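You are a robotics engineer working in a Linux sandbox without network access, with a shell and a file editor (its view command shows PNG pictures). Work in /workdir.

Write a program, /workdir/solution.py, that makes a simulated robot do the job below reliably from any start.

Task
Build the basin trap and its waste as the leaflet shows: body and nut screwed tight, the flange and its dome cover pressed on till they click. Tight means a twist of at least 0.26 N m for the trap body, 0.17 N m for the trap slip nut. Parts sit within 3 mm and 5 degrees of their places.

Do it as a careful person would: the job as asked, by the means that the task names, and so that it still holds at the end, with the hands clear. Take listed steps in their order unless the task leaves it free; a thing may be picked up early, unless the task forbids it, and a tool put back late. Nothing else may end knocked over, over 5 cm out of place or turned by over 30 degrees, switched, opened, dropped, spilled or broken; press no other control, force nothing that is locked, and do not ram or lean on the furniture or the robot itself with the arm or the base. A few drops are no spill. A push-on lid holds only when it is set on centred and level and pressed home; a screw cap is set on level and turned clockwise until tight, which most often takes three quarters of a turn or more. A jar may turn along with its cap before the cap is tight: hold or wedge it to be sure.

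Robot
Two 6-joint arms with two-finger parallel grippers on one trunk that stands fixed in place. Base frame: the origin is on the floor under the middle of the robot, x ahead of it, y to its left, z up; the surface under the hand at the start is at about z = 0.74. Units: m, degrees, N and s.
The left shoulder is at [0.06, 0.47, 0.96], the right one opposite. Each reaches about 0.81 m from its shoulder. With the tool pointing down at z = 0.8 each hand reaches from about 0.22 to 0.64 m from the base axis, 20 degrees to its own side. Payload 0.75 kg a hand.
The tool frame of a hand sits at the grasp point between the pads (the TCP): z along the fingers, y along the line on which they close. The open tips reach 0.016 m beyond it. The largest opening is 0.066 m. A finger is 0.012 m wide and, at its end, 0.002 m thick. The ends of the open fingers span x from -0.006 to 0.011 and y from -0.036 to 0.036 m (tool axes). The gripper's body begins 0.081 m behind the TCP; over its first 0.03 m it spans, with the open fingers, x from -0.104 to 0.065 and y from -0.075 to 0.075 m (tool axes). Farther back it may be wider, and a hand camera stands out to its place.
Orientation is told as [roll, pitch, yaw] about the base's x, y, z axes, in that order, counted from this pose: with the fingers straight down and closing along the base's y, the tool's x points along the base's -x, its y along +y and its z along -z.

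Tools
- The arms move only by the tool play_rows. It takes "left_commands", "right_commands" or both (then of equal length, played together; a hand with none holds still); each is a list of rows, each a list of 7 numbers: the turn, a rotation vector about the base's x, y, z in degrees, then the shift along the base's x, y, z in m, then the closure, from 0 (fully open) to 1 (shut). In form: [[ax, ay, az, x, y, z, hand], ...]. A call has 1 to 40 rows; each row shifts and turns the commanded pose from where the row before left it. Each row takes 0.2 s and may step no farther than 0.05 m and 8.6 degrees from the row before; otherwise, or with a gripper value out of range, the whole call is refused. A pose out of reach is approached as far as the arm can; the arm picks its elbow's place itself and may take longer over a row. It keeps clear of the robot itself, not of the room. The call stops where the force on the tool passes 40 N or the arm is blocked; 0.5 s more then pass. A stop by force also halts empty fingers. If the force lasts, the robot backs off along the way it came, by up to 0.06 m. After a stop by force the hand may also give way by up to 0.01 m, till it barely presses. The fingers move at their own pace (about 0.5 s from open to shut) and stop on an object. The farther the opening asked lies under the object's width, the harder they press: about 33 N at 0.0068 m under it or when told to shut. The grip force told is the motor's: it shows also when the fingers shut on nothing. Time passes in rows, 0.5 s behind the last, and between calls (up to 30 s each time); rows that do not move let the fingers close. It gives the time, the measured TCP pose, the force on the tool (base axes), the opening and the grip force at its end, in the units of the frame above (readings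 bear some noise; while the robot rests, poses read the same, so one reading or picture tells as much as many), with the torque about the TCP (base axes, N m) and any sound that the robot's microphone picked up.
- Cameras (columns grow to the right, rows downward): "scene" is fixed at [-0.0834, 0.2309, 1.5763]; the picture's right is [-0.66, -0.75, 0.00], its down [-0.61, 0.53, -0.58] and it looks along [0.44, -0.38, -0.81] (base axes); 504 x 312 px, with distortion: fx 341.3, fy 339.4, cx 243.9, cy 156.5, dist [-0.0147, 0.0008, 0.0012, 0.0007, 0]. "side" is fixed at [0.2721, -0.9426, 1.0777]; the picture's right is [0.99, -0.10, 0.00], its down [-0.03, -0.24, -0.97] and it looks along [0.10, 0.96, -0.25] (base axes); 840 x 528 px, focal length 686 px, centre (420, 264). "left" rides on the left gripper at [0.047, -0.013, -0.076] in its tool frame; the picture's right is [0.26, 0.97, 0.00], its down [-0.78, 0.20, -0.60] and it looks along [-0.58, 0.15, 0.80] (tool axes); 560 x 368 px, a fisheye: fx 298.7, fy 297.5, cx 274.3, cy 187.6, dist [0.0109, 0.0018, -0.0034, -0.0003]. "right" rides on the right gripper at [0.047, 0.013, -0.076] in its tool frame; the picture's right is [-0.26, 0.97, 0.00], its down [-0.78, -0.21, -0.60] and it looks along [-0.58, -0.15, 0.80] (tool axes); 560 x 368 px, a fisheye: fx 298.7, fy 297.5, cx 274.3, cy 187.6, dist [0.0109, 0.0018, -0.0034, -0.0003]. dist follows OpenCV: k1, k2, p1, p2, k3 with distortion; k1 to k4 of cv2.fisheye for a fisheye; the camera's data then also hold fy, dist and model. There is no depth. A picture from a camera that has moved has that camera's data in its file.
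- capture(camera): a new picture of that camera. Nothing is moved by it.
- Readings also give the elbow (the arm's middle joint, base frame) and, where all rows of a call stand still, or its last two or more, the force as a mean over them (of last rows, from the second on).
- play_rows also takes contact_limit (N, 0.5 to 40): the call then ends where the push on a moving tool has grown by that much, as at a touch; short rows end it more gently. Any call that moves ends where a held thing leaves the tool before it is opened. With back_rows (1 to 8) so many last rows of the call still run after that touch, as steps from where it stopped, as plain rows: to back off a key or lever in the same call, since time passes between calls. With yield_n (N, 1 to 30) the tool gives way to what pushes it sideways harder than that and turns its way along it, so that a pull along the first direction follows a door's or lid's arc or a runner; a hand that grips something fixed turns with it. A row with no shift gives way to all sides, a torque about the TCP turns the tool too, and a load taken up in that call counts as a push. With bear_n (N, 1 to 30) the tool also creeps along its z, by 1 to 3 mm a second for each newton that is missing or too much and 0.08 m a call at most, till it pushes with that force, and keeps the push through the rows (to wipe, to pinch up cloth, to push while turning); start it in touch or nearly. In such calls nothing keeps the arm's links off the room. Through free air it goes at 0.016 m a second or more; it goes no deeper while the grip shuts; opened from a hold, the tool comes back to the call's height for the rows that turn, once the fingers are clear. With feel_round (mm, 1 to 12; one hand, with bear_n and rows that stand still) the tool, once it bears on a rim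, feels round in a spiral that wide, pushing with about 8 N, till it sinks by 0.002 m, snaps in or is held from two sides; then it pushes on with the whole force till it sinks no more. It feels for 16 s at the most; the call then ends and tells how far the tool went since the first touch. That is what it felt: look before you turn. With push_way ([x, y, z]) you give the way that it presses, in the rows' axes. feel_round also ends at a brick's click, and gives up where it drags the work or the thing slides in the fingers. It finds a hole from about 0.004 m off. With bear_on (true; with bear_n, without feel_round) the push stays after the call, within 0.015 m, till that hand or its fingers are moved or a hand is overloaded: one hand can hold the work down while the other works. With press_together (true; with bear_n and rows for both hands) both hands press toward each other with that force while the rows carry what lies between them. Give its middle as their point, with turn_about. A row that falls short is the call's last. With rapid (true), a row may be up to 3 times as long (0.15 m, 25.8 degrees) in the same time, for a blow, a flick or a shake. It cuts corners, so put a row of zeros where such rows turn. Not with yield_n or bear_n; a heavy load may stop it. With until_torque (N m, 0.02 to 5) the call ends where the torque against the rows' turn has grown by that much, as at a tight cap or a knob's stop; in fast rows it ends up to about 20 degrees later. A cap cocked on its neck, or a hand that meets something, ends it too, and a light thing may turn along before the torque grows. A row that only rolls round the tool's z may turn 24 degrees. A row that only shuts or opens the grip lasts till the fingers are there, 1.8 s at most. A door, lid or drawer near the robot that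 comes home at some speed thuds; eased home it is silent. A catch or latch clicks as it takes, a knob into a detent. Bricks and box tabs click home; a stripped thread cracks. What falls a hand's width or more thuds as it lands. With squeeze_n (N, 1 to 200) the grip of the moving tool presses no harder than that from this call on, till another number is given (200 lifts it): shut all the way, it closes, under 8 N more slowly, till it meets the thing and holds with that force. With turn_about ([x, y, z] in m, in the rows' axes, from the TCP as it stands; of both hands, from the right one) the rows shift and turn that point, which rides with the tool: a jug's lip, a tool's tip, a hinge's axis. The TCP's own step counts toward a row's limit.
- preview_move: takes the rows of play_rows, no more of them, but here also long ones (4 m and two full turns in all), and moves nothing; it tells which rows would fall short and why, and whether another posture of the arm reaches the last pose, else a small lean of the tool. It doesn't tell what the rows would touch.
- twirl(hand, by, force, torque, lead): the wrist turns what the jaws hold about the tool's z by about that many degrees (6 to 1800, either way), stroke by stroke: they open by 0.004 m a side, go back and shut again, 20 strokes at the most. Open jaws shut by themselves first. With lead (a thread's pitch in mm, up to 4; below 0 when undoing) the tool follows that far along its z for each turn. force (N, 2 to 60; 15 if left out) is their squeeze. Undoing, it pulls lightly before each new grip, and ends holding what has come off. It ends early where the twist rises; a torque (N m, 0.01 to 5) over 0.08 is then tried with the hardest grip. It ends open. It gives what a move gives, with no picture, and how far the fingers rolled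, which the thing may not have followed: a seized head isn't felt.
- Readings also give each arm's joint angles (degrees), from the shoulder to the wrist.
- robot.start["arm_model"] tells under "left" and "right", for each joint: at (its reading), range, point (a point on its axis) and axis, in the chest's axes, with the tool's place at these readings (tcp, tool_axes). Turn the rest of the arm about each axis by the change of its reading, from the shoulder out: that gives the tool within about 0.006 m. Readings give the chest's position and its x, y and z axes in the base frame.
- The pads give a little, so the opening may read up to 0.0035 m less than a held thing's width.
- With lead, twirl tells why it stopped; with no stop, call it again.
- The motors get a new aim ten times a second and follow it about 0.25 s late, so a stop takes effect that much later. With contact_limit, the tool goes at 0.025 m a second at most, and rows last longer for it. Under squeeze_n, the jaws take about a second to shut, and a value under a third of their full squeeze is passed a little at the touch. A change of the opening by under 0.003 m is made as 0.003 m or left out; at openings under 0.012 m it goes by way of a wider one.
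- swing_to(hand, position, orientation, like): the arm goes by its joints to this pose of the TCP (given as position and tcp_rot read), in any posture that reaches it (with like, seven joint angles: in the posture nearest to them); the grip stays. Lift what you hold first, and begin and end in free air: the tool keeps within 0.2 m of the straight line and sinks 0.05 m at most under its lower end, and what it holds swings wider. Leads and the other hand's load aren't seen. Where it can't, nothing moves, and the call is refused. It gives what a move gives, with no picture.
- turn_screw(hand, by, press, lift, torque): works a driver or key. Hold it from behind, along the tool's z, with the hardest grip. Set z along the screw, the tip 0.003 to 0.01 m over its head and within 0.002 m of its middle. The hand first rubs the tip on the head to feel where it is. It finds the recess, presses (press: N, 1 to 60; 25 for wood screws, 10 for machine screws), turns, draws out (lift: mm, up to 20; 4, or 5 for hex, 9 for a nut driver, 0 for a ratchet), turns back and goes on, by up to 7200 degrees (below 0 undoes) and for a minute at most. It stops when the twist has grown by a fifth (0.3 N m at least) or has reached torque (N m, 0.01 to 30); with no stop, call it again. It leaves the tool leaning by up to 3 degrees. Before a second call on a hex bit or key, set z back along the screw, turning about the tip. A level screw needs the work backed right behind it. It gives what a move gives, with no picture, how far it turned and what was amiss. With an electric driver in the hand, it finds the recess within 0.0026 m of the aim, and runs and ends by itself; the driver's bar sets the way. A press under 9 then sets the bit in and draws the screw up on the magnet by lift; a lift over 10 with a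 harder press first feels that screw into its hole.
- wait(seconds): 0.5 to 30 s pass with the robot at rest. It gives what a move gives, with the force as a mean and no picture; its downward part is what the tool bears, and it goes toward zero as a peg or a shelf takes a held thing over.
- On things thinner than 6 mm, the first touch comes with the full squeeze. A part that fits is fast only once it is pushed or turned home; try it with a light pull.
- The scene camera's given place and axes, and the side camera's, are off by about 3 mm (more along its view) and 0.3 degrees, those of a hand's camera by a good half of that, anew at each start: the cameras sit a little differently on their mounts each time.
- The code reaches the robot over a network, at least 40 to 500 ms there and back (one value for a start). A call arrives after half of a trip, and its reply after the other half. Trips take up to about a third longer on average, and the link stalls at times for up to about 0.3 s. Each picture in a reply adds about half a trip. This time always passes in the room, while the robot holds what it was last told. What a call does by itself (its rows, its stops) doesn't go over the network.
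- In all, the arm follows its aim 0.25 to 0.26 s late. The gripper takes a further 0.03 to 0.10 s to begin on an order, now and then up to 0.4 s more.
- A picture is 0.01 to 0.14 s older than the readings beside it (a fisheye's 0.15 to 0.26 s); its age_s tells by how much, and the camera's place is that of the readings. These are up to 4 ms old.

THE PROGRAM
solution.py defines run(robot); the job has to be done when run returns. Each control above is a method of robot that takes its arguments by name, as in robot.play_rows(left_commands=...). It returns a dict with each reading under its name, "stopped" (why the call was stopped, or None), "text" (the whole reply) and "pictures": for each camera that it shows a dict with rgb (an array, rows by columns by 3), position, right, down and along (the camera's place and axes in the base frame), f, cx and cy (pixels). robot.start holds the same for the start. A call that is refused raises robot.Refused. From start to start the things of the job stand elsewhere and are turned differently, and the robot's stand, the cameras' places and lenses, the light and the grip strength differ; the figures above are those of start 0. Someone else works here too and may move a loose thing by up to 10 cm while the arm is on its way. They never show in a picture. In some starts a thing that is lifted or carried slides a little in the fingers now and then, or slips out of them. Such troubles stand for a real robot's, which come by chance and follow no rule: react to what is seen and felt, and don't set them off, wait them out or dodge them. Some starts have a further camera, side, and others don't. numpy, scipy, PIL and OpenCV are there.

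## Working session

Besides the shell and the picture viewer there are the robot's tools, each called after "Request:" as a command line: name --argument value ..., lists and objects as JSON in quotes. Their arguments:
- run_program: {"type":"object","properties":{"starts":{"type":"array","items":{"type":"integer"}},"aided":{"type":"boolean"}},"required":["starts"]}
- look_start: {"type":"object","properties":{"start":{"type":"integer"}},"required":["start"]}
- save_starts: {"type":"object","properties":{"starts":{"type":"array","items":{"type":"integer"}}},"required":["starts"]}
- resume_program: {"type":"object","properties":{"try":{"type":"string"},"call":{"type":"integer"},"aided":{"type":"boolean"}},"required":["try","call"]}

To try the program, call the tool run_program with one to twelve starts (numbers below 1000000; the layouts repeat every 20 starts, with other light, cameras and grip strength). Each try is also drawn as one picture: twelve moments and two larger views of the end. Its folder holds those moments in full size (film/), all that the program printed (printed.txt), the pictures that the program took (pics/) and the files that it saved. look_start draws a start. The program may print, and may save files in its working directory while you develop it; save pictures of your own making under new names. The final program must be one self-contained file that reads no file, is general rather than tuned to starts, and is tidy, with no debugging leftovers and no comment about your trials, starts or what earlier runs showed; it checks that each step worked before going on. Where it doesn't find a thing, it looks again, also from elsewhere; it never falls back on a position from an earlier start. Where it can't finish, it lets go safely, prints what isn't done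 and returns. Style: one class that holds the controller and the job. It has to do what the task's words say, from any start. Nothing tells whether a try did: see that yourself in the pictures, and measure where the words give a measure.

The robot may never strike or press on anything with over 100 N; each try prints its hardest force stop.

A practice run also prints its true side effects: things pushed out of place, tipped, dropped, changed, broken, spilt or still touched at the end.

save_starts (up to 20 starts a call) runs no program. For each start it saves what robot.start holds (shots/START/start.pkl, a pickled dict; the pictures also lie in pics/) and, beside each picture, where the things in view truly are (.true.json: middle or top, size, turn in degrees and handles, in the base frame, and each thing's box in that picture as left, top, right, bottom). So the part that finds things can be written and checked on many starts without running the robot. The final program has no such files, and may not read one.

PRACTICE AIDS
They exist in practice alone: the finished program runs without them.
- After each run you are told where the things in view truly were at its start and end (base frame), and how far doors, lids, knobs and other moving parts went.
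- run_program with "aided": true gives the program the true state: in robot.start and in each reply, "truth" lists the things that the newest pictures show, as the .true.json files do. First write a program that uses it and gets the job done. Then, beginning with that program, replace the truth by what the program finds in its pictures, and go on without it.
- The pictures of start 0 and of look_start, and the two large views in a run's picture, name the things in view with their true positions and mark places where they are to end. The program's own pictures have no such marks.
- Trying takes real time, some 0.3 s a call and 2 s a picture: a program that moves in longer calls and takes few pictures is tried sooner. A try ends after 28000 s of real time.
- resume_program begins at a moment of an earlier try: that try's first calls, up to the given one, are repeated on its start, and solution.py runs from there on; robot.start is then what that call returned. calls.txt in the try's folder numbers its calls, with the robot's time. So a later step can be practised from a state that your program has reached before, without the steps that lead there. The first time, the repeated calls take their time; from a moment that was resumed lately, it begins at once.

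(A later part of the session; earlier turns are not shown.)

Request:
run_program --starts '[250,251,253,254,255,257,258,259]'

```text
start 250: the program ran to its end; ended at 2108 s after 1025 calls; force stops 0; side effects: none; picture: runs/066_start250/film.png
truly, at the start (base frame, m): trap bowl middle [0.301, -0.035, 0.773], turned -128.0 degrees; large trap seal middle [0.319, 0.096, 0.757], turned -90.0 degrees; trap inlet pipe middle [0.476, 0.275, 0.792], turned 108.0 degrees; trap cone washer middle [0.384, 0.185, 0.758], turned -90.0 degrees; trap slip ring middle [0.304, 0.185, 0.756], turned -90.0 degrees; hair catcher basket middle [0.456, 0.108, 0.767], turned 2.0 degrees; trap body middle [0.495, 0.01, 0.774], turned -138.0 degrees; trap slip nut middle [0.319, -0.133, 0.76], turned -26.0 degrees; basin waste flange middle [0.439, -0.213, 0.771], turned 153.0 degrees; waste dome cover middle [0.332, -0.357, 0.747], turned 117.0 degrees; teal work board middle [0.394, -0.04, 0.753], turned -90.0 degrees; basin trap leaflet middle [0.679, -0.075, 0.873], turned -88.0 degrees
truly, at the end (base frame, m): trap bowl middle [0.288, 0.007, 0.773], turned 173.0 degrees; large trap seal middle [0.288, 0.007, 0.786], turned -178.0 degrees; trap inlet pipe middle [0.287, 0.007, 0.866], turned 63.0 degrees; trap cone washer middle [0.288, 0.007, 0.873], turned -149.0 degrees; trap slip ring middle [0.288, 0.007, 0.878], turned -166.0 degrees; hair catcher basket middle [0.287, 0.007, 0.944], turned -12.0 degrees; trap body middle [0.279, 0.017, 0.829], turned 132.0 degrees; trap slip nut middle [0.288, 0.007, 0.872], turned -20.0 degrees; basin waste flange middle [0.287, 0.007, 0.926], turned 175.0 degrees; waste dome cover middle [0.287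, 0.007, 0.962], turned 47.0 degrees
Done: bowl, seal, body (0.46 N m), pipe, washer, ring, nut (0.32 N m), flange (clicked), basket, dome (clicked)

start 251: the program ran to its end; ended at 814 s after 371 calls; force stops 7, the hardest at 44 N; side effects: bt body is still touched; picture: runs/066_start251/film.png
truly, at the start (base frame, m): trap bowl middle [0.323, 0.027, 0.773], turned 65.0 degrees; large trap seal middle [0.369, 0.145, 0.757], turned -90.0 degrees; trap inlet pipe middle [0.513, 0.114, 0.8], turned 15.0 degrees; trap cone washer middle [0.434, 0.235, 0.758], turned -90.0 degrees; trap slip ring middle [0.354, 0.235, 0.756], turned -90.0 degrees; hair catcher basket middle [0.568, 0.309, 0.759], turned -89.0 degrees; trap body middle [0.539, -0.019, 0.774], turned -121.0 degrees; trap slip nut middle [0.414, 0.048, 0.76], turned 36.0 degrees; basin waste flange middle [0.351, -0.214, 0.771], turned 70.0 degrees; waste dome cover middle [0.463, -0.298, 0.747], turned -80.0 degrees; teal work board middle [0.444, 0.01, 0.753], turned -90.0 degrees
truly, at the end (base frame, m): trap bowl middle [0.433, -0.205, 0.781], turned -113.0 degrees; large trap seal middle [0.437, -0.203, 0.793], turned 19.0 degrees; trap inlet pipe middle [0.513, 0.114, 0.8], turned 16.0 degrees; trap cone washer middle [0.434, 0.235, 0.758], turned -90.0 degrees; trap slip ring middle [0.354, 0.235, 0.756], turned -90.0 degrees; hair catcher basket middle [0.568, 0.309, 0.759], turned -89.0 degrees; trap body middle [0.443, -0.196, 0.846], turned -167.0 degrees; trap slip nut middle [0.414, 0.048, 0.76], turned 36.0 degrees; basin waste flange middle [0.351, -0.214, 0.771], turned 70.0 degrees; waste dome cover middle [0.463, -0.298, 0.747], turned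 -80.0 degrees; teal work board middle [0.444, 0.01, 0.753], turned -90.0 degrees; basin trap leaflet middle [0.733, -0.097, 0.873], turned -91.0 degrees
Setback: the arm was stopped: stopped in row 27 (left hand): the held thing left the tool; the commanded pose is now the measured one
Setback: the stack is not where it was
Setback: the arm was stopped: stopped in row 11 (right hand): the force on the tool passed its limit at 41 N (the readings are from after the stop); the commanded pose is now the measured one
Setback: the arm was stopped: stopped in row 4 (right hand): the force on the tool passed its limit at 40 N (the readings are from after the stop); the commanded pose is now the measured one
Setback: the arm was stopped: stopped in row 12 (right hand): the force on the tool passed its limit at 41 N (the readings are from after the stop); the commanded pose is now the measured one
Setback: the arm was stopped: stopped in row 9 (right hand): the force on the tool passed its limit at 42 N (the readings are from after the stop); the commanded pose is now the measured one
Setback: the arm was stopped: stopped in row 10 (right hand): the force on the tool passed its limit at 44 N (the readings are from after the stop); the commanded pose is now the measured one
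Setback: the arm was stopped: stopped in row 10 (right hand): the force on the tool passed its limit at 42 N (the readings are from after the stop); the commanded pose is now the measured one
Done: bowl, seal
Not done: body, pipe, washer, ring, nut, flange, basket, dome

start 253: the program ran to its end; ended at 2193 s after 1136 calls; force stops 1, the hardest at 42 N; side effects: none; picture: runs/066_start253/film.png
truly, at the start (base frame, m): trap bowl middle [0.453, -0.082, 0.773], turned -129.0 degrees; large trap seal middle [0.369, 0.184, 0.757], turned -90.0 degrees; trap inlet pipe middle [0.543, 0.1, 0.8], turned -42.0 degrees; trap cone washer middle [0.434, 0.285, 0.758], turned -90.0 degrees; trap slip ring middle [0.354, 0.285, 0.756], turned -90.0 degrees; hair catcher basket middle [0.548, 0.373, 0.759], turned 128.0 degrees; trap body middle [0.539, -0.088, 0.789], turned -90.0 degrees; trap slip nut middle [0.353, 0.109, 0.76], turned 78.0 degrees; basin waste flange middle [0.364, -0.26, 0.763], turned -115.0 degrees; waste dome cover middle [0.343, -0.143, 0.755], turned -143.0 degrees; teal work board middle [0.444, 0.06, 0.753], turned -90.0 degrees; basin trap leaflet middle [0.749, -0.001, 0.873], turned -86.0 degrees
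truly, at the end (base frame, m): trap bowl middle [0.324, -0.03, 0.773], turned -146.0 degrees; large trap seal middle [0.324, -0.03, 0.786], turned 161.0 degrees; trap inlet pipe middle [0.324, -0.03, 0.866], turned -110.0 degrees; trap cone washer middle [0.324, -0.03, 0.873], turned -157.0 degrees; trap slip ring middle [0.324, -0.03, 0.878], turned -47.0 degrees; hair catcher basket middle [0.324, -0.031, 0.944], turned 109.0 degrees; trap body middle [0.332, -0.02, 0.829], turned 53.0 degrees; trap slip nut middle [0.324, -0.03, 0.872], turned 19.0 degrees; basin waste flange middle [0.324, -0.03, 0.926], turned -88.0 degrees; waste dome cover middle [0.324, -0.031, 0.962], turned -133.0 degrees
Setback: the arm was stopped: stopped in row 6 (left hand): the force on the tool passed its limit at 42 N (the readings are from after the stop); the commanded pose is now the measured one
Done: bowl, seal, body (0.40 N m), pipe, washer, ring, nut (0.34 N m), flange (clicked), basket, dome (clicked)

start 254: the program ran to its end; ended at 2089 s after 1139 calls; force stops 0; side effects: none; picture: runs/066_start254/film.png
truly, at the start (base frame, m): trap bowl middle [0.506, -0.176, 0.773], turned -70.0 degrees; large trap seal middle [0.419, 0.084, 0.757], turned -90.0 degrees; trap inlet pipe middle [0.628, 0.187, 0.8], turned -62.0 degrees; trap cone washer middle [0.484, 0.185, 0.758], turned -90.0 degrees; trap slip ring middle [0.404, 0.185, 0.756], turned -90.0 degrees; hair catcher basket middle [0.562, 0.062, 0.767], turned 27.0 degrees; trap body middle [0.589, -0.188, 0.789], turned -90.0 degrees; trap slip nut middle [0.419, -0.095, 0.76], turned 121.0 degrees; basin waste flange middle [0.555, -0.338, 0.763], turned -164.0 degrees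; waste dome cover middle [0.375, -0.317, 0.753], turned 146.0 degrees; teal work board middle [0.494, -0.04, 0.753], turned -90.0 degrees
truly, at the end (base frame, m): trap bowl middle [0.382, -0.066, 0.773], turned -81.0 degrees; large trap seal middle [0.381, -0.066, 0.786], turned 142.0 degrees; trap inlet pipe middle [0.382, -0.066, 0.866], turned -110.0 degrees; trap cone washer middle [0.382, -0.065, 0.873], turned -107.0 degrees; trap slip ring middle [0.381, -0.065, 0.878], turned 12.0 degrees; hair catcher basket middle [0.382, -0.065, 0.944], turned 10.0 degrees; trap body middle [0.389, -0.055, 0.829], turned 56.0 degrees; trap slip nut middle [0.382, -0.066, 0.872], turned 126.0 degrees; basin waste flange middle [0.382, -0.066, 0.926], turned -126.0 degrees; waste dome cover middle [0.382, -0.065, 0.962], turned -69.0 degrees
Setback: the bowl is not where it was
Done: bowl, seal, body (0.42 N m), pipe, washer, ring, nut (0.32 N m), flange (clicked), basket, dome (clicked)

start 255: the program ran to its end; ended at 2056 s after 1081 calls; force stops 0; side effects: none; picture: runs/066_start255/film.png
truly, at the start (base frame, m): trap bowl middle [0.314, -0.099, 0.773], turned -38.0 degrees; large trap seal middle [0.369, 0.045, 0.757], turned -90.0 degrees; trap inlet pipe middle [0.566, -0.146, 0.8], turned -22.0 degrees; trap cone washer middle [0.434, 0.135, 0.758], turned -90.0 degrees; trap slip ring middle [0.354, 0.135, 0.756], turned -90.0 degrees; hair catcher basket middle [0.501, 0.234, 0.759], turned -43.0 degrees; trap body middle [0.532, -0.036, 0.774], turned 133.0 degrees; trap slip nut middle [0.337, -0.205, 0.76], turned 69.0 degrees; basin waste flange middle [0.399, -0.376, 0.767], turned -25.0 degrees; waste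 dome cover middle [0.312, -0.286, 0.755], turned -175.0 degrees; teal work board middle [0.444, -0.09, 0.753], turned -90.0 degrees
truly, at the end (base frame, m): trap bowl middle [0.33, -0.04, 0.773], turned -63.0 degrees; large trap seal middle [0.33, -0.04, 0.786], turned -158.0 degrees; trap inlet pipe middle [0.33, -0.039, 0.866], turned -10.0 degrees; trap cone washer middle [0.33, -0.039, 0.873], turned -124.0 degrees; trap slip ring middle [0.33, -0.04, 0.878], turned -163.0 degrees; hair catcher basket middle [0.33, -0.04, 0.944], turned -44.0 degrees; trap body middle [0.317, -0.036, 0.829], turned 166.0 degrees; trap slip nut middle [0.33, -0.04, 0.872], turned 69.0 degrees; basin waste flange middle [0.33, -0.039, 0.926], turned 123.0 degrees; waste dome cover middle [0.33, -0.04, 0.962], turned 163.0 degrees
truly, parts that move: heated towel rail switch slides from 0 (shut) to 13 (open) mm: 0 at the start, 0 to 0 on the way, 0 at the end
Done: bowl, seal, body (0.44 N m), pipe, washer, ring, nut (0.32 N m), flange (clicked), basket, dome (clicked)

start 257: the program ran to its end; ended at 2094 s after 1017 calls; force stops 0; side effects: none; picture: runs/066_start257/film.png
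truly, at the start (base frame, m): trap bowl middle [0.313, -0.017, 0.773], turned 70.0 degrees; large trap seal middle [0.369, 0.146, 0.757], turned -90.0 degrees; trap inlet pipe middle [0.57, 0.336, 0.792], turned -9.0 degrees; trap cone washer middle [0.434, 0.235, 0.758], turned -90.0 degrees; trap slip ring middle [0.354, 0.235, 0.756], turned -90.0 degrees; hair catcher basket middle [0.542, 0.272, 0.767], turned -45.0 degrees; trap body middle [0.562, 0.028, 0.774], turned -24.0 degrees; trap slip nut middle [0.381, -0.101, 0.76], turned -54.0 degrees; basin waste flange middle [0.443, -0.245, 0.771], turned 47.0 degrees; waste dome cover middle [0.333, -0.299, 0.747], turned 168.0 degrees; teal work board middle [0.444, 0.01, 0.753], turned -90.0 degrees
truly, at the end (base frame, m): trap bowl middle [0.335, 0.026, 0.773], turned 44.0 degrees; large trap seal middle [0.335, 0.027, 0.786], turned -176.0 degrees; trap inlet pipe middle [0.335, 0.026, 0.866], turned -70.0 degrees; trap cone washer middle [0.335, 0.027, 0.873], turned -169.0 degrees; trap slip ring middle [0.335, 0.026, 0.878], turned -166.0 degrees; hair catcher basket middle [0.334, 0.026, 0.944], turned -78.0 degrees; trap body middle [0.345, 0.036, 0.829], turned 44.0 degrees; trap slip nut middle [0.335, 0.026, 0.872], turned -47.0 degrees; basin waste flange middle [0.335, 0.026, 0.926], turned 42.0 degrees; waste dome cover middle [0.334, 0.026, 0.962], turned 50.0 degrees
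Done: bowl, seal, body (0.45 N m), pipe, washer, ring, nut (0.33 N m), flange (clicked), basket, dome (clicked)

start 258: the program ran to its end; ended at 2572 s after 1190 calls; force stops 0; side effects: none; picture: runs/066_start258/film.png
truly, at the start (base frame, m): trap bowl middle [0.324, 0.071, 0.773], turned -172.0 degrees; large trap seal middle [0.319, 0.185, 0.757], turned -90.0 degrees; trap inlet pipe middle [0.528, -0.033, 0.8], turned -80.0 degrees; trap cone washer middle [0.384, 0.285, 0.758], turned -90.0 degrees; trap slip ring middle [0.304, 0.285, 0.756], turned -90.0 degrees; hair catcher basket middle [0.551, 0.399, 0.759], turned -90.0 degrees; trap body middle [0.502, 0.061, 0.774], turned 32.0 degrees; trap slip nut middle [0.285, -0.09, 0.76], turned -15.0 degrees; basin waste flange middle [0.522, -0.188, 0.771], turned -158.0 degrees; waste dome cover middle [0.432, -0.239, 0.747], turned 111.0 degrees; teal work board middle [0.394, 0.06, 0.753], turned -90.0 degrees
truly, at the end (base frame, m): trap bowl middle [0.283, 0.016, 0.773], turned -168.0 degrees; large trap seal middle [0.283, 0.017, 0.786], turned 173.0 degrees; trap inlet pipe middle [0.283, 0.016, 0.866], turned -82.0 degrees; trap cone washer middle [0.283, 0.016, 0.873], turned -140.0 degrees; trap slip ring middle [0.283, 0.016, 0.878], turned -172.0 degrees; hair catcher basket middle [0.283, 0.016, 0.944], turned -138.0 degrees; trap body middle [0.285, 0.003, 0.829], turned -82.0 degrees; trap slip nut middle [0.283, 0.016, 0.872], turned -176.0 degrees; basin waste flange middle [0.283, 0.016, 0.926], turned -123.0 degrees; waste dome cover middle [0.283, 0.016, 0.962], turned 118.0 degrees
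truly, parts that move: heated towel rail switch slides from 0 (shut) to 13 (open) mm: 0 at the start, 0 to 0 on the way, 0 at the end
Setback: the body is not where it was
Setback: the arm was stopped: stopped in row 7 (left hand): the held thing left the tool; the commanded pose is now the measured one
Done: bowl, seal, body (0.42 N m), pipe, washer, ring, nut (0.31 N m), flange (clicked), basket, dome (clicked)

start 259: the program ran to its end; ended at 2751 s after 1274 calls; force stops 0; side effects: none; picture: runs/066_start259/film.png
truly, at the start (base frame, m): trap bowl middle [0.318, 0.135, 0.773], turned -134.0 degrees; large trap seal middle [0.366, 0.252, 0.757], turned -88.0 degrees; trap inlet pipe middle [0.495, 0.276, 0.8], turned 127.0 degrees; trap cone washer middle [0.428, 0.343, 0.758], turned -88.0 degrees; trap slip ring middle [0.348, 0.341, 0.756], turned -88.0 degrees; hair catcher basket middle [0.579, 0.366, 0.767], turned 95.0 degrees; trap body middle [0.57, 0.144, 0.774], turned 73.0 degrees; trap slip nut middle [0.359, 0.039, 0.76], turned -172.0 degrees; basin waste flange middle [0.446, -0.136, 0.771], turned 117.0 degrees; waste dome cover middle [0.33, -0.126, 0.755], turned -45.0 degrees; teal work board middle [0.445, 0.119, 0.753], turned -88.0 degrees; basin trap leaflet middle [0.742, 0.105, 0.873], turned -87.0 degrees
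truly, at the end (base frame, m): trap bowl middle [0.335, 0.028, 0.773], turned 155.0 degrees; large trap seal middle [0.335, 0.028, 0.786], turned 152.0 degrees; trap inlet pipe middle [0.335, 0.028, 0.866], turned 137.0 degrees; trap cone washer middle [0.335, 0.028, 0.873], turned -133.0 degrees; trap slip ring middle [0.335, 0.028, 0.878], turned -155.0 degrees; hair catcher basket middle [0.336, 0.028, 0.944], turned 50.0 degrees; trap body middle [0.322, 0.028, 0.829], turned -180.0 degrees; trap slip nut middle [0.335, 0.028, 0.872], turned -177.0 degrees; basin waste flange middle [0.335, 0.028, 0.926], turned 141.0 degrees; waste dome cover middle [0.336, 0.028, 0.962], turned 24.0 degrees
truly, parts that move: heated towel rail switch slides from 0 (shut) to 13 (open) mm: 0 at the start, 0 to 0 on the way, 0 at the end
Setback: the arm was stopped: stopped in row 16 (left hand): the held thing left the tool; the commanded pose is now the measured one
Done: bowl, seal, body (0.42 N m), pipe, washer, ring, nut (0.33 N m), flange (clicked), basket, dome (clicked)
```

View /workdir/runs/066_start251/film.png

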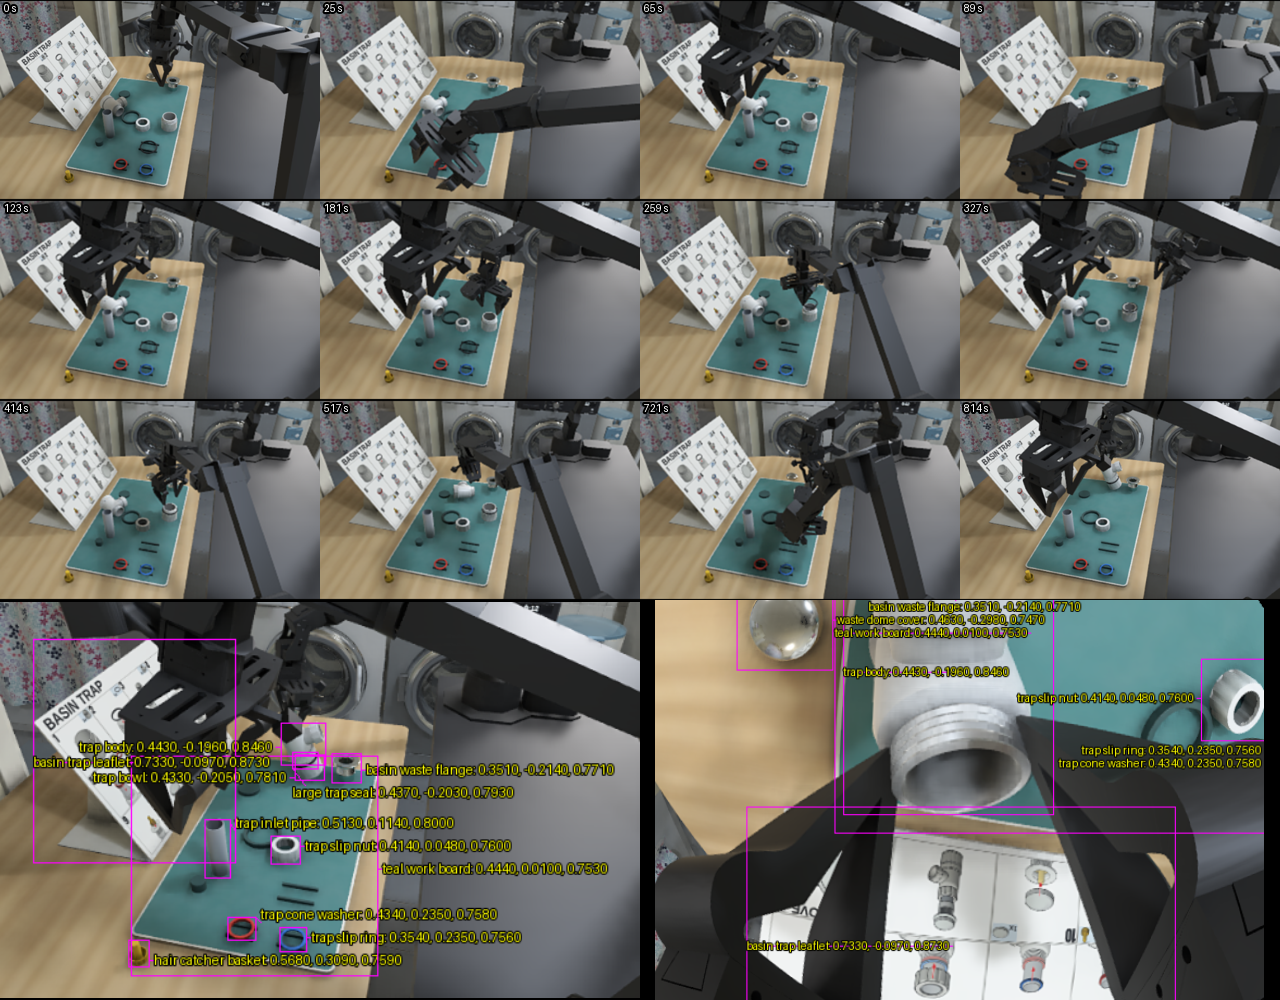

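```bash
cd /workdir && cut -c1-210 runs/066_start251/calls.txt | sed -n 150,372p
```

```text
150 319.2 s capture
151 327.2 s play_rows
152 328.0 s swing_to
153 334.3 s play_rows
154 339.5 s play_rows
155 339.6 s capture
156 340.7 s play_rows
157 343.1 s play_rows
158 344.7 s play_rows
159 346.3 s play_rows
160 347.9 s play_rows
161 349.5 s play_rows
162 351.1 s play_rows
163 352.7 s play_rows
164 354.3 s play_rows
165 355.9 s play_rows
166 357.5 s play_rows
167 359.1 s play_rows
168 360.7 s play_rows
169 362.3 s play_rows
170 364.1 s play_rows
171 366.1 s play_rows
172 368.1 s play_rows
173 370.1 s play_rows
174 372.1 s play_rows
175 374.1 s play_rows
176 376.1 s play_rows
177 377.7 s play_rows
178 378.8 s play_rows
179 380.5 s play_rows
180 381.5 s play_rows
181 381.6 s capture
182 388.8 s play_rows
183 388.9 s capture
184 396.8 s play_rows
185 405.5 s play_rows
186 407.1 s play_rows
187 407.9 s swing_to
188 413.7 s play_rows
189 413.8 s capture
190 414.9 s play_rows
191 417.4 s play_rows
192 419.0 s play_rows
193 420.6 s play_rows
194 422.2 s play_rows
195 424.0 s play_rows
196 426.2 s play_rows
197 428.2 s play_rows
198 430.0 s play_rows
199 431.8 s play_rows
200 433.6 s play_rows
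201 435.4 s play_rows
202 437.1 s play_rows
203 438.6 s play_rows
204 440.2 s play_rows
205 441.9 s play_rows
206 443.5 s play_rows
207 445.1 s play_rows
208 446.3 s play_rows
209 448.1 s play_rows
210 449.1 s play_rows
211 449.2 s capture
212 455.6 s play_rows
213 455.7 s capture
214 465.1 s play_rows
215 466.8 s play_rows
216 467.7 s swing_to
217 473.8 s play_rows
218 483.4 s play_rows
219 489.4 s play_rows
220 490.3 s play_rows
221 490.4 s capture
222 493.1 s play_rows
223 494.9 s play_rows
224 495.0 s capture
225 496.3 s play_rows
226 499.1 s play_rows
227 500.8 s play_rows
228 502.4 s play_rows
229 504.0 s play_rows
230 505.6 s play_rows
231 507.1 s play_rows
232 508.3 s play_rows
233 509.9 s play_rows
234 510.0 s capture
235 516.8 s play_rows
236 517.6 s play_rows
237 518.6 s play_rows
238 519.6 s play_rows
239 521.5 s play_rows
240 522.7 s play_rows
241 530.5 s play_rows
242 531.4 s swing_to
243 536.9 s play_rows
244 537.0 s capture
245 542.5 s play_rows
246 542.5 s capture
247 547.8 s play_rows
248 547.9 s capture
249 554.9 s play_rows
250 555.0 s capture
251 563.5 s play_rows
252 563.5 s capture
253 566.7 s play_rows
254 566.8 s capture
255 572.0 s play_rows
256 572.8 s swing_to
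257 578.1 s play_rows
258 578.2 s capture
259 582.6 s play_rows
260 582.7 s capture
261 587.1 s play_rows
262 587.2 s capture
263 595.3 s play_rows
264 595.4 s capture
265 603.9 s play_rows
266 604.0 s capture
267 607.9 s play_rows
268 608.0 s capture
269 613.4 s play_rows
270 614.2 s swing_to
271 627.5 s play_rows
272 628.3 s play_rows
273 628.4 s capture
274 631.3 s play_rows
275 633.2 s play_rows
276 635.1 s play_rows
277 635.2 s capture
278 636.5 s play_rows
279 639.1 s play_rows
280 640.7 s play_rows
281 642.3 s play_rows
282 643.9 s play_rows
283 645.5 s play_rows
284 647.1 s play_rows
285 648.6 s play_rows
286 649.8 s play_rows
287 651.4 s play_rows
288 651.5 s capture
289 660.3 s play_rows
290 660.5 s capture
291 662.6 s play_rows
292 664.2 s play_rows
293 666.2 s play_rows
294 668.0 s play_rows
295 669.9 s play_rows
296 670.9 s play_rows
297 671.9 s play_rows
298 673.7 s play_rows
299 674.7 s play_rows
300 674.8 s capture
301 683.1 s play_rows
302 683.9 s swing_to
303 687.8 s play_rows
304 688.6 s play_rows
305 688.7 s capture
306 691.9 s play_rows
307 692.0 s capture
308 693.2 s play_rows
309 695.4 s play_rows
310 696.9 s play_rows
311 698.1 s play_rows
312 699.7 s play_rows
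313 699.8 s capture
314 708.7 s play_rows
315 712.3 s play_rows
316 721.2 s play_rows
317 721.3 s capture
318 721.5 s capture
319 721.6 s capture
320 723.8 s play_rows
321 725.4 s play_rows
322 725.5 s capture
323 725.6 s capture
324 727.5 s play_rows
325 729.2 s play_rows
326 730.8 s play_rows
327 732.5 s play_rows
328 734.2 s play_rows
329 736.1 s play_rows
330 737.9 s play_rows
331 739.7 s play_rows
332 741.5 s play_rows
333 741.5 s capture
334 741.7 s capture
335 743.8 s play_rows
336 745.4 s play_rows
337 745.5 s capture
338 745.7 s capture
339 746.9 s play_rows
340 747.7 s play_rows
341 749.5 s play_rows
342 750.3 s play_rows
343 757.5 s play_rows
344 759.1 s play_rows
345 767.9 s play_rows
346 771.3 s play_rows
347 774.0 s play_rows
348 774.8 s play_rows
349 776.4 s play_rows
350 777.7 s play_rows
351 778.6 s play_rows
352 780.2 s play_rows
353 782.0 s play_rows
354 784.8 s play_rows
355 785.7 s play_rows
356 787.4 s play_rows
357 789.0 s play_rows
358 791.3 s play_rows
359 792.1 s play_rows
360 793.7 s play_rows
361 795.6 s play_rows
362 798.1 s play_rows
363 798.9 s play_rows
364 800.5 s play_rows
365 802.2 s play_rows
366 805.2 s play_rows
367 807.7 s play_rows
368 808.5 s play_rows
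369 810.1 s play_rows
370 811.7 s play_rows
371 813.9 s play_rows
```

```bash
cd /workdir && cat src/q_job.py
```

```text
    # -------------------------------------------------------------- the job

    def in_the_way(self, site):
        """The loose parts that lie too near a site; the seal is gone before the stack grows."""
        return [part for part in self.parts_but(*self.stack) if part.name != "bowl" and
                distance_to(site + np.outer([0.005, 0.04], Z), [part]).min() < (0.04 if part.name == "seal" else 0.075)]

    def choose_site(self):
        """The spot of the board where one hand can work upright, the other can help, and little is in the way."""
        bowl = self.parts["bowl"]
        spots = self.board_spots(0.04)
        if bowl.pose[2, 2] > 0.999 and beyond_board(bowl.pose[:3, 3]) < -0.035:
            spots = np.vstack([spots, bowl.pose[:3, 3] * [1, 1, 0]])
        spots = spots[(distance_to(spots + Z * 0.003, self.fixtures) > 0.04) & (self.off_platform(spots) > 0.05)]
        near, far = np.sort(self.reaches(spots), 0)
        costs = 1500 * np.maximum(near - 0.52, 0) + 1000 * np.maximum(far - 0.56, 0) + 30 * far
        costs += 6 * (np.linalg.norm(spots - bowl.pose[:3, 3], axis=1) > 0.002)
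        costs += [7 * len(self.in_the_way(spot)) for spot in spots]
        return spots[costs.argmin()]

    def clear_site(self):
        for _ in range(8):
            if not any(self.restage(part) for part in self.in_the_way(self.site)):
                break
        if self.in_the_way(self.site):
            raise Setback("the site could not be cleared")

    def place_bowl(self, bowl):
        self.site = self.choose_site()
        self.clear_site()
        if np.linalg.norm(bowl.pose[:3, 3] - self.site) > 0.004:
            places = [(0, place) for place in all_round(self.site)]
            self.set_down(self.fetch(bowl, places, 0.02), places)
        if bowl.pose[2, 2] < 0.999:
            raise Setback("the bowl does not stand level")
        self.stack = [bowl]

    def sight(self, arm):
        """See with both hands how the held part lies against the one that it goes onto."""
        part, base = arm.held, self.parts[RECIPES[self.step].onto]
        shots = [self.look(arm), self.look(self.other(arm))]
        self.check_hold(arm, shots[0])
        self.square_up()
        if self.find_stack(shots) < 0.03:
            raise Setback("the stack is not where it was")
        lean = {"pipe": 2 * ("nut" not in self.done), "basket": 1}.get(base.name, 0)
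        freedom = play_of(base, [1, 1, 0.3], [lean, lean, 0], centre=base.pose[:3, 3])
        others = self.parts_but(part, base)
        seek(base, shots, [part, *others], freedom, 12)
        if part.name in WALL:
            seek(part, shots, [base, *others], self.hold_freedom(arm, 1), 12)
        polish([(part, self.hold_freedom(arm, 0.5)), (base, freedom)], shots, others, MM)
        arm.hold = inverse(shots[0].tool) @ part.pose

    def mount(self, part):
        """Fetch a part and lower it into or over the stack; return the arm, which still holds it."""
        how, wound = part.how, part.name == "body"
        hover = max(how.meets, self.stack_top())
        rise = hover + 0.014 - how.freed
        arm = self.fetch(part, [(0, place) for place in all_round(self.on_axis(how.freed))], rise, wound)
        self.offered = part.name
        self.bring(arm, [(0, place) for place in all_round(self.on_axis(how.freed))], rise, wound)
        self.watch(arm, hover)
        self.sight(arm)
        for miss in [0 * Z, 0 * Z, *circle(6) * 0.6 * MM, *circle(6) * 1.2 * MM]:
            self.settle(arm, self.tool_for(arm, self.on_axis(hover + 0.005)), MM, 2)
            self.sight(arm)
            self.settle(arm, self.tool_for(arm, self.on_axis(how.meets + 0.004) + miss), 1.2 * MM, 3)
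            self.dip(arm, carry(arm.hold, Z * (hover - how.meets)), self.on_axis(hover) + miss,
                     min(how.meets - how.freed, 0.004))
            self.lower(arm, self.tool_for(arm, self.on_axis(how.freed) + miss), 9)
            self.sight(arm)
            height = part.pose[2, 3]
            aside = np.linalg.norm(part.pose[:3, 3] - self.on_axis(height))
            leeway = 7 if height < how.meets - 0.004 else 1.2 if part.name == "seal" else 2
            hooked = part.name != "washer" or highest_foot(part) < how.meets - 0.3 * MM
            if height < max(how.freed + 0.002, how.meets - 0.006) and aside < leeway * MM and hooked:
                return arm
        raise Setback("the %s would not go on" % part.name)

    def push_home(self, part, across=None):
        """Push a part down the stack with both fingertips, till it clicks or gives no more; return the arm."""
        how, gap = part.how, PUSH_GAP[part.name]
        self.park_both()

        def touching(axes):
            return np.array([PAD_MIDDLE + 0.006 * np.clip(-axes[2, 0] / 0.15, -1, 1) * (gap > 0), 0, TIP])

        def tips_at(height, axes):
            return pose(self.on_axis(height) - axes @ touching(axes), axes)

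        top = self.stack_top()
        start = top + 0.005
        tools = [(0.5 * abs(slant) + (0 if across is None else 30 * abs(slanted(around, 0)[:, 1] @ across)),
                  tips_at(start, slanted(around, slant)))
                 for around in range(0, 360, 15) for slant in (-20, -10, 0, 10, 20)]
        push = min(filter(None, (self.easiest(arm, tools, gap, but=self.stack) for arm in self.arms)),
                   key=lambda option: option.cost, default=None)
        if push is None:
            raise Setback("no hand can press on the %s" % part.name)
        arm, axes = push.arm, push.tool[:3, :3]
        self.travel(arm, push.near[1])
        self.find_stack([self.look(arm)])
        self.set_grip(arm, gap)
        self.settle(arm, tips_at(start, axes), 1.2 * MM, 3)
        self.dip(arm, touching(axes), self.on_axis(top), 0.002)
        most, past = (36, 0.005) if part.name in CLICKING else (30 if part.name == "seal" else 15, 0.5 * MM)
        self.lower(arm, tips_at(how.seat + part.height - past, axes), most, lambda: part.name in self.clicked)
        self.ease(arm)
        self.draw_back(arm, start - carry(self.tool(arm), touching(axes))[2] + 0.02)
        self.set_grip(arm, FULL_GAP)
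        return arm

    def seat(self, part, arm):
        """Push a part that is on the stack till it is home, or has clicked if it is to,
        turning the hand from one push to the next."""
        across = None
        for leeway in (1.8, 1.8, 4, 4.5, 4.5):
            if part.name in self.clicked or (self.inspect(arm, part) < leeway * MM and part.name not in CLICKING):
                return
            arm = self.push_home(part, across)
            across = self.tool(arm)[:3, 1]
        raise Setback("the %s would not %s" % (part.name, "click" if part.name in CLICKING else "go home"))

    def take_hold(self, part):
        """Grip a threaded part from straight above, with the wrist wound back; return the arm."""
        gap, foot = part.how.width + 0.012, self.stack[0].pose[:3, 3]
        arm = min(self.arms, key=lambda arm: np.linalg.norm(foot - self.shoulder(arm)))
        self.park(self.other(arm))

        def grip_at(axes):
            return pose(self.stack[0].pose[:3, 3] * [1, 1, 0] + Z * part.pose[2, 3], axes) @ grasp(part, 0)

        take = self.easiest(arm, [(0, shifted(grip_at(turn(Z * yaw)), Z * 0.005)) for yaw in range(0, 360, 10)],
                            gap, wound=True)
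        if take is None:
            raise Setback("no hand can turn the %s" % part.name)
        self.set_grip(arm, gap)
        self.travel(arm, take.near[0])
        shot = self.look(arm)
        self.find_stack([shot], 2)
        freedom = play_of(part, [0.5, 0.5, 2], [1, 1, 0])
        seek(part, [shot], self.parts_but(part), freedom, 12)
        polish([(part, freedom)], [shot], self.parts_but(part))
        self.settle(arm, grip_at(take.tool[:3, :3] @ FINGERS_DOWN), 0.6 * MM, 4)
        self.close_on(arm, part)
        return arm

    def follow_thread(self, part, turned_by):
        """Note that a part has been screwed on by an angle."""
        foot = self.stack[0].pose[:3, 3]
        part.pose = turned(part.pose, turn(-Z * turned_by), foot)
        part.pose[2, 3] = max(part.pose[2, 3] - PITCH * turned_by / 360, foot[2] + part.how.seat)

    def stroke(self, arm, part):
        """Turn a gripped part clockwise as far as the wrist goes. While the thread runs freely,
        pressing down keeps the bowl from turning along."""
        axis, start, done = self.stack[0].pose[:3, 3], self.tool(arm), 0
        start = turned(start, turn_onto(start[:3, 2], -Z), carry(start, Z * TIP))
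        while wrist_room(arm) > 10:
            step, sunk, path = min(45, wrist_room(arm)), self.tool(arm)[2, 3] - start[2, 3], [arm.q]
            for angle_on in np.linspace(0, step, int(step / 8) + 2)[1:]:
                goal = turned(start, turn(-Z * (done + angle_on)), axis)
                path.append(self.joints(arm, shifted(goal, Z * (sunk - PITCH * angle_on / 360)), path[-1]))
                if path[-1] is None:
                    raise Setback("the hand cannot follow the %s round" % part.name)
            self.steer(arm, path[1:], False, -Z * 18)
            self.follow_thread(part, step)
            done += step

    def lift_stack(self, arm, height):
        """Raise the stack, which a hand grips by a threaded part, to that height over the board."""
        self.lifter, before = arm, self.tool(arm)
        self.go(arm, shifted(before, Z * (height - self.stack[0].pose[2, 3])), free=False)
        move_along(self.stack, shifted(self.stack[0].pose, (self.tool(arm) - before)[:3, 3]))

    def stand_stack(self):
        """Lower the lifted stack till the board bears it."""
        arm, self.lifter, place = self.lifter, None, self.stack[0].pose
        standing = shifted(self.tool(arm), -Z * place[2, 3])
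        move_along(self.stack, pose(carry(standing, Z * 0.01) * [1, 1, 0], place[:3, :3]))
        self.settle(arm, shifted(standing, Z * 0.01), MM, 3)
        self.lower(arm, shifted(standing, -Z * 3 * MM), 9)

    def brace(self, arm):
        """Lift the stack till the other hand has room to hold the bowl from the side, and hold it."""
        helper, bowl = self.other(arm), self.stack[0]

        def grip_at(held):
            return shifted(pose(bowl.pose[:3, 3]) @ held, -Z * 0.009)

        for height in (0.055, 0.08, 0.11):
            self.lift_stack(arm, height)
            take = self.easiest(helper, [(0, grip_at(grasp(bowl, around, slant))) for around in range(0, 360, 10)
                                         for slant in (-90, -80, -70)], FULL_GAP)
            if take and (height > 0.1 or take.crowding < 8 and self.route(helper, take.near[1])):
                break
        else:
            raise Setback("no hand can hold the bowl")
        held = inverse(grip_at(np.eye(4))) @ take.tool
        self.set_grip(helper, FULL_GAP)
        self.travel(helper, take.near[1])
        if self.find_stack([self.look(helper)], 4) < 0.02:
            raise Setback("the lifted stack is not where it should be")
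        self.settle(helper, backed(grip_at(held), 0.025), MM, 2)
        if self.settle(helper, grip_at(held), 0.7 * MM, 4) > 2.5 * MM:
            raise Setback("the fingers would not go round the bowl")
        self.close_on(helper, bowl)

    def twist(self, arm, readings):
        """The twist (N m) with which a hand turns clockwise, as the mean of some readings."""
        twists = [self.reply[arm.name + "_torque"][2]]
        while len(twists) < readings:
            self.play(arm, [arm.aim])
            twists.append(self.reply[arm.name + "_torque"][2])
        return np.mean(twists)

    def wind(self, arm, part):
        """Turn a gripped part by the wrist alone, in steps that shrink as the twist grows, since the
        thread may end hard; tell whether it came tight. The wrist's own friction adds to the readings."""
        twist, enough = 0, TIGHT[part.name] + 0.15
        while wrist_room(arm) > 3:
            step = np.clip((enough - twist) / 0.15 + 0.4, 0.7, 2)
            self.play(arm, [arm.aim + np.eye(6)[5] * MIRROR[arm.name] * step])
            self.follow_thread(part, step)
            twist = self.twist(arm, 1)
            if twist > enough:
                self.tightness[part.name] = self.twist(arm, 4)
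                if self.tightness[part.name] > enough - 0.02:
                    return True
        return False

    def tighten(self, arm, part):
        """Turn a gripped part while the other hand holds the bowl; tell whether it came tight."""
        self.brace(arm)
        tight = self.wind(arm, part)
        self.ease(arm)
        self.let_go(self.other(arm), FULL_GAP, 0.05)
        self.park(self.other(arm))
        self.stand_stack()
        return tight

    def screw(self, part, arm=None):
        """Screw a part down till it is tight, beginning with the arm that holds it, if one does."""
        for grips_made in range(9):
            arm = arm or self.take_hold(part)
            self.park(self.other(arm))
            arm.held, tight = None, False
            if part.pose[2, 3] - part.how.seat > (2 if grips_made < 6 else 4) * MM:
                self.stroke(arm, part)
            else:
                tight = self.tighten(arm, part)
            self.let_go(arm, part.how.width + 0.012, 0.04 if tight else 0.006)
            if tight:
                shots = [self.look(arm), *self.watch(arm, part.pose[2, 3] + part.height)]
                self.search_stack(shots, 2, 0.008)
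                if self.height_over_seat(part, shots) > 3 * MM:
                    raise Setback("the %s is stiff, but not home" % part.name)
                return
            arm = None
        raise Setback("the %s would not come tight" % part.name)

    def build_in(self, name):
        """Do one step of the leaflet, from however far it has got."""
        if name not in self.parts:
            raise Setback("the %s is not to be seen" % name)
        part, arm = self.parts[name], self.arms[1]
        if name == "bowl":
            return self.place_bowl(part)
        self.site = self.stack[0].pose[:3, 3] * [1, 1, 0]
        if part is not self.stack[-1]:
            arm = self.mount(part)
            self.stack.append(part)
            if name == "body":
                return self.screw(part, arm)
            self.let_go(arm, opening_for(part))
            self.set_grip(arm, FULL_GAP)
        if name in TIGHT:
            self.inspect(arm, part)
            self.screw(part)
        else:
            self.seat(part, arm)
        return None

    def put_back(self, arm):
        """Take a held part back to where it was picked up."""
        self.steer(arm, self.way_up(arm, arm.q, 0.02) or [arm.q])
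        self.travel(arm, arm.over_source)
        self.settle(arm, shifted(arm.source, Z * 0.012), MM, 2)
        self.offered = None
        self.lower(arm, arm.source, 3)

    def free_hand(self, arm):
        """Put down what a hand holds, or let it go where it is already on the stack; then draw back."""
        part = arm.held
        if arm is self.lifter:
            self.stand_stack()
        elif part and arm.gap < 0.25 * part.how.width:
            del self.parts[part.name]
        elif part and not (self.stack and distance_to(part.pose[None, :3, 3], self.stack)[0] < -4 * MM):
            self.put_back(arm)
        arm.held = None
        if np.abs(arm.q - HOME).max() > 3:
            self.ease(arm)
            self.set_grip(arm, min(arm.gap + 0.009, FULL_GAP))
            self.draw_back(arm, 0.04)
        self.set_grip(arm, FULL_GAP)
        self.park(arm)

    def free_hands(self):
        """Empty both hands and send them home, first the one that only looks on."""
        def lateness(arm):
            return bool(arm.held) or arm is self.lifter, -self.clearance(arm, arm.q)

        for arm in sorted(self.arms, key=lateness):
            self.free_hand(arm)

    def work(self):
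        """Find the things and do the steps that are left."""
        if self.leaflet is None:
            shots = self.survey()
            self.leaflet = find_leaflet(shots)
            self.take_stock(shots)
        else:
            self.free_hands()
            self.take_stock()
        self.carry_on()

    def carry_on(self):
        for self.step in RECIPES:
            if self.step not in self.done:
                self.build_in(self.step)
                self.done.append(self.step)
                self.square_up()
        self.park_both()

    def build(self):
        """Do the job, starting afresh from a look round after each setback, refused call or failed fit."""
        while self.setbacks[self.step] < 8:
            try:
                return self.work()
            except Exception as setback:
                print("Setback:", setback)
                self.setbacks[self.step] += 1
        with suppress(Exception):
            self.free_hands()
        return None

    def report(self):
        """Print which steps are done, with the twists that the wrist read and the clicks that were heard."""
        notes = {name: " (clicked)" for name in self.clicked}
        notes.update({name: " (%.2f N m)" % twist for name, twist in self.tightness.items()})
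        print("Done:", ", ".join(name + notes.get(name, "") for name in self.done))
        if len(self.done) < len(RECIPES):
            print("Not done:", ", ".join(name for name in RECIPES if name not in self.done))
```

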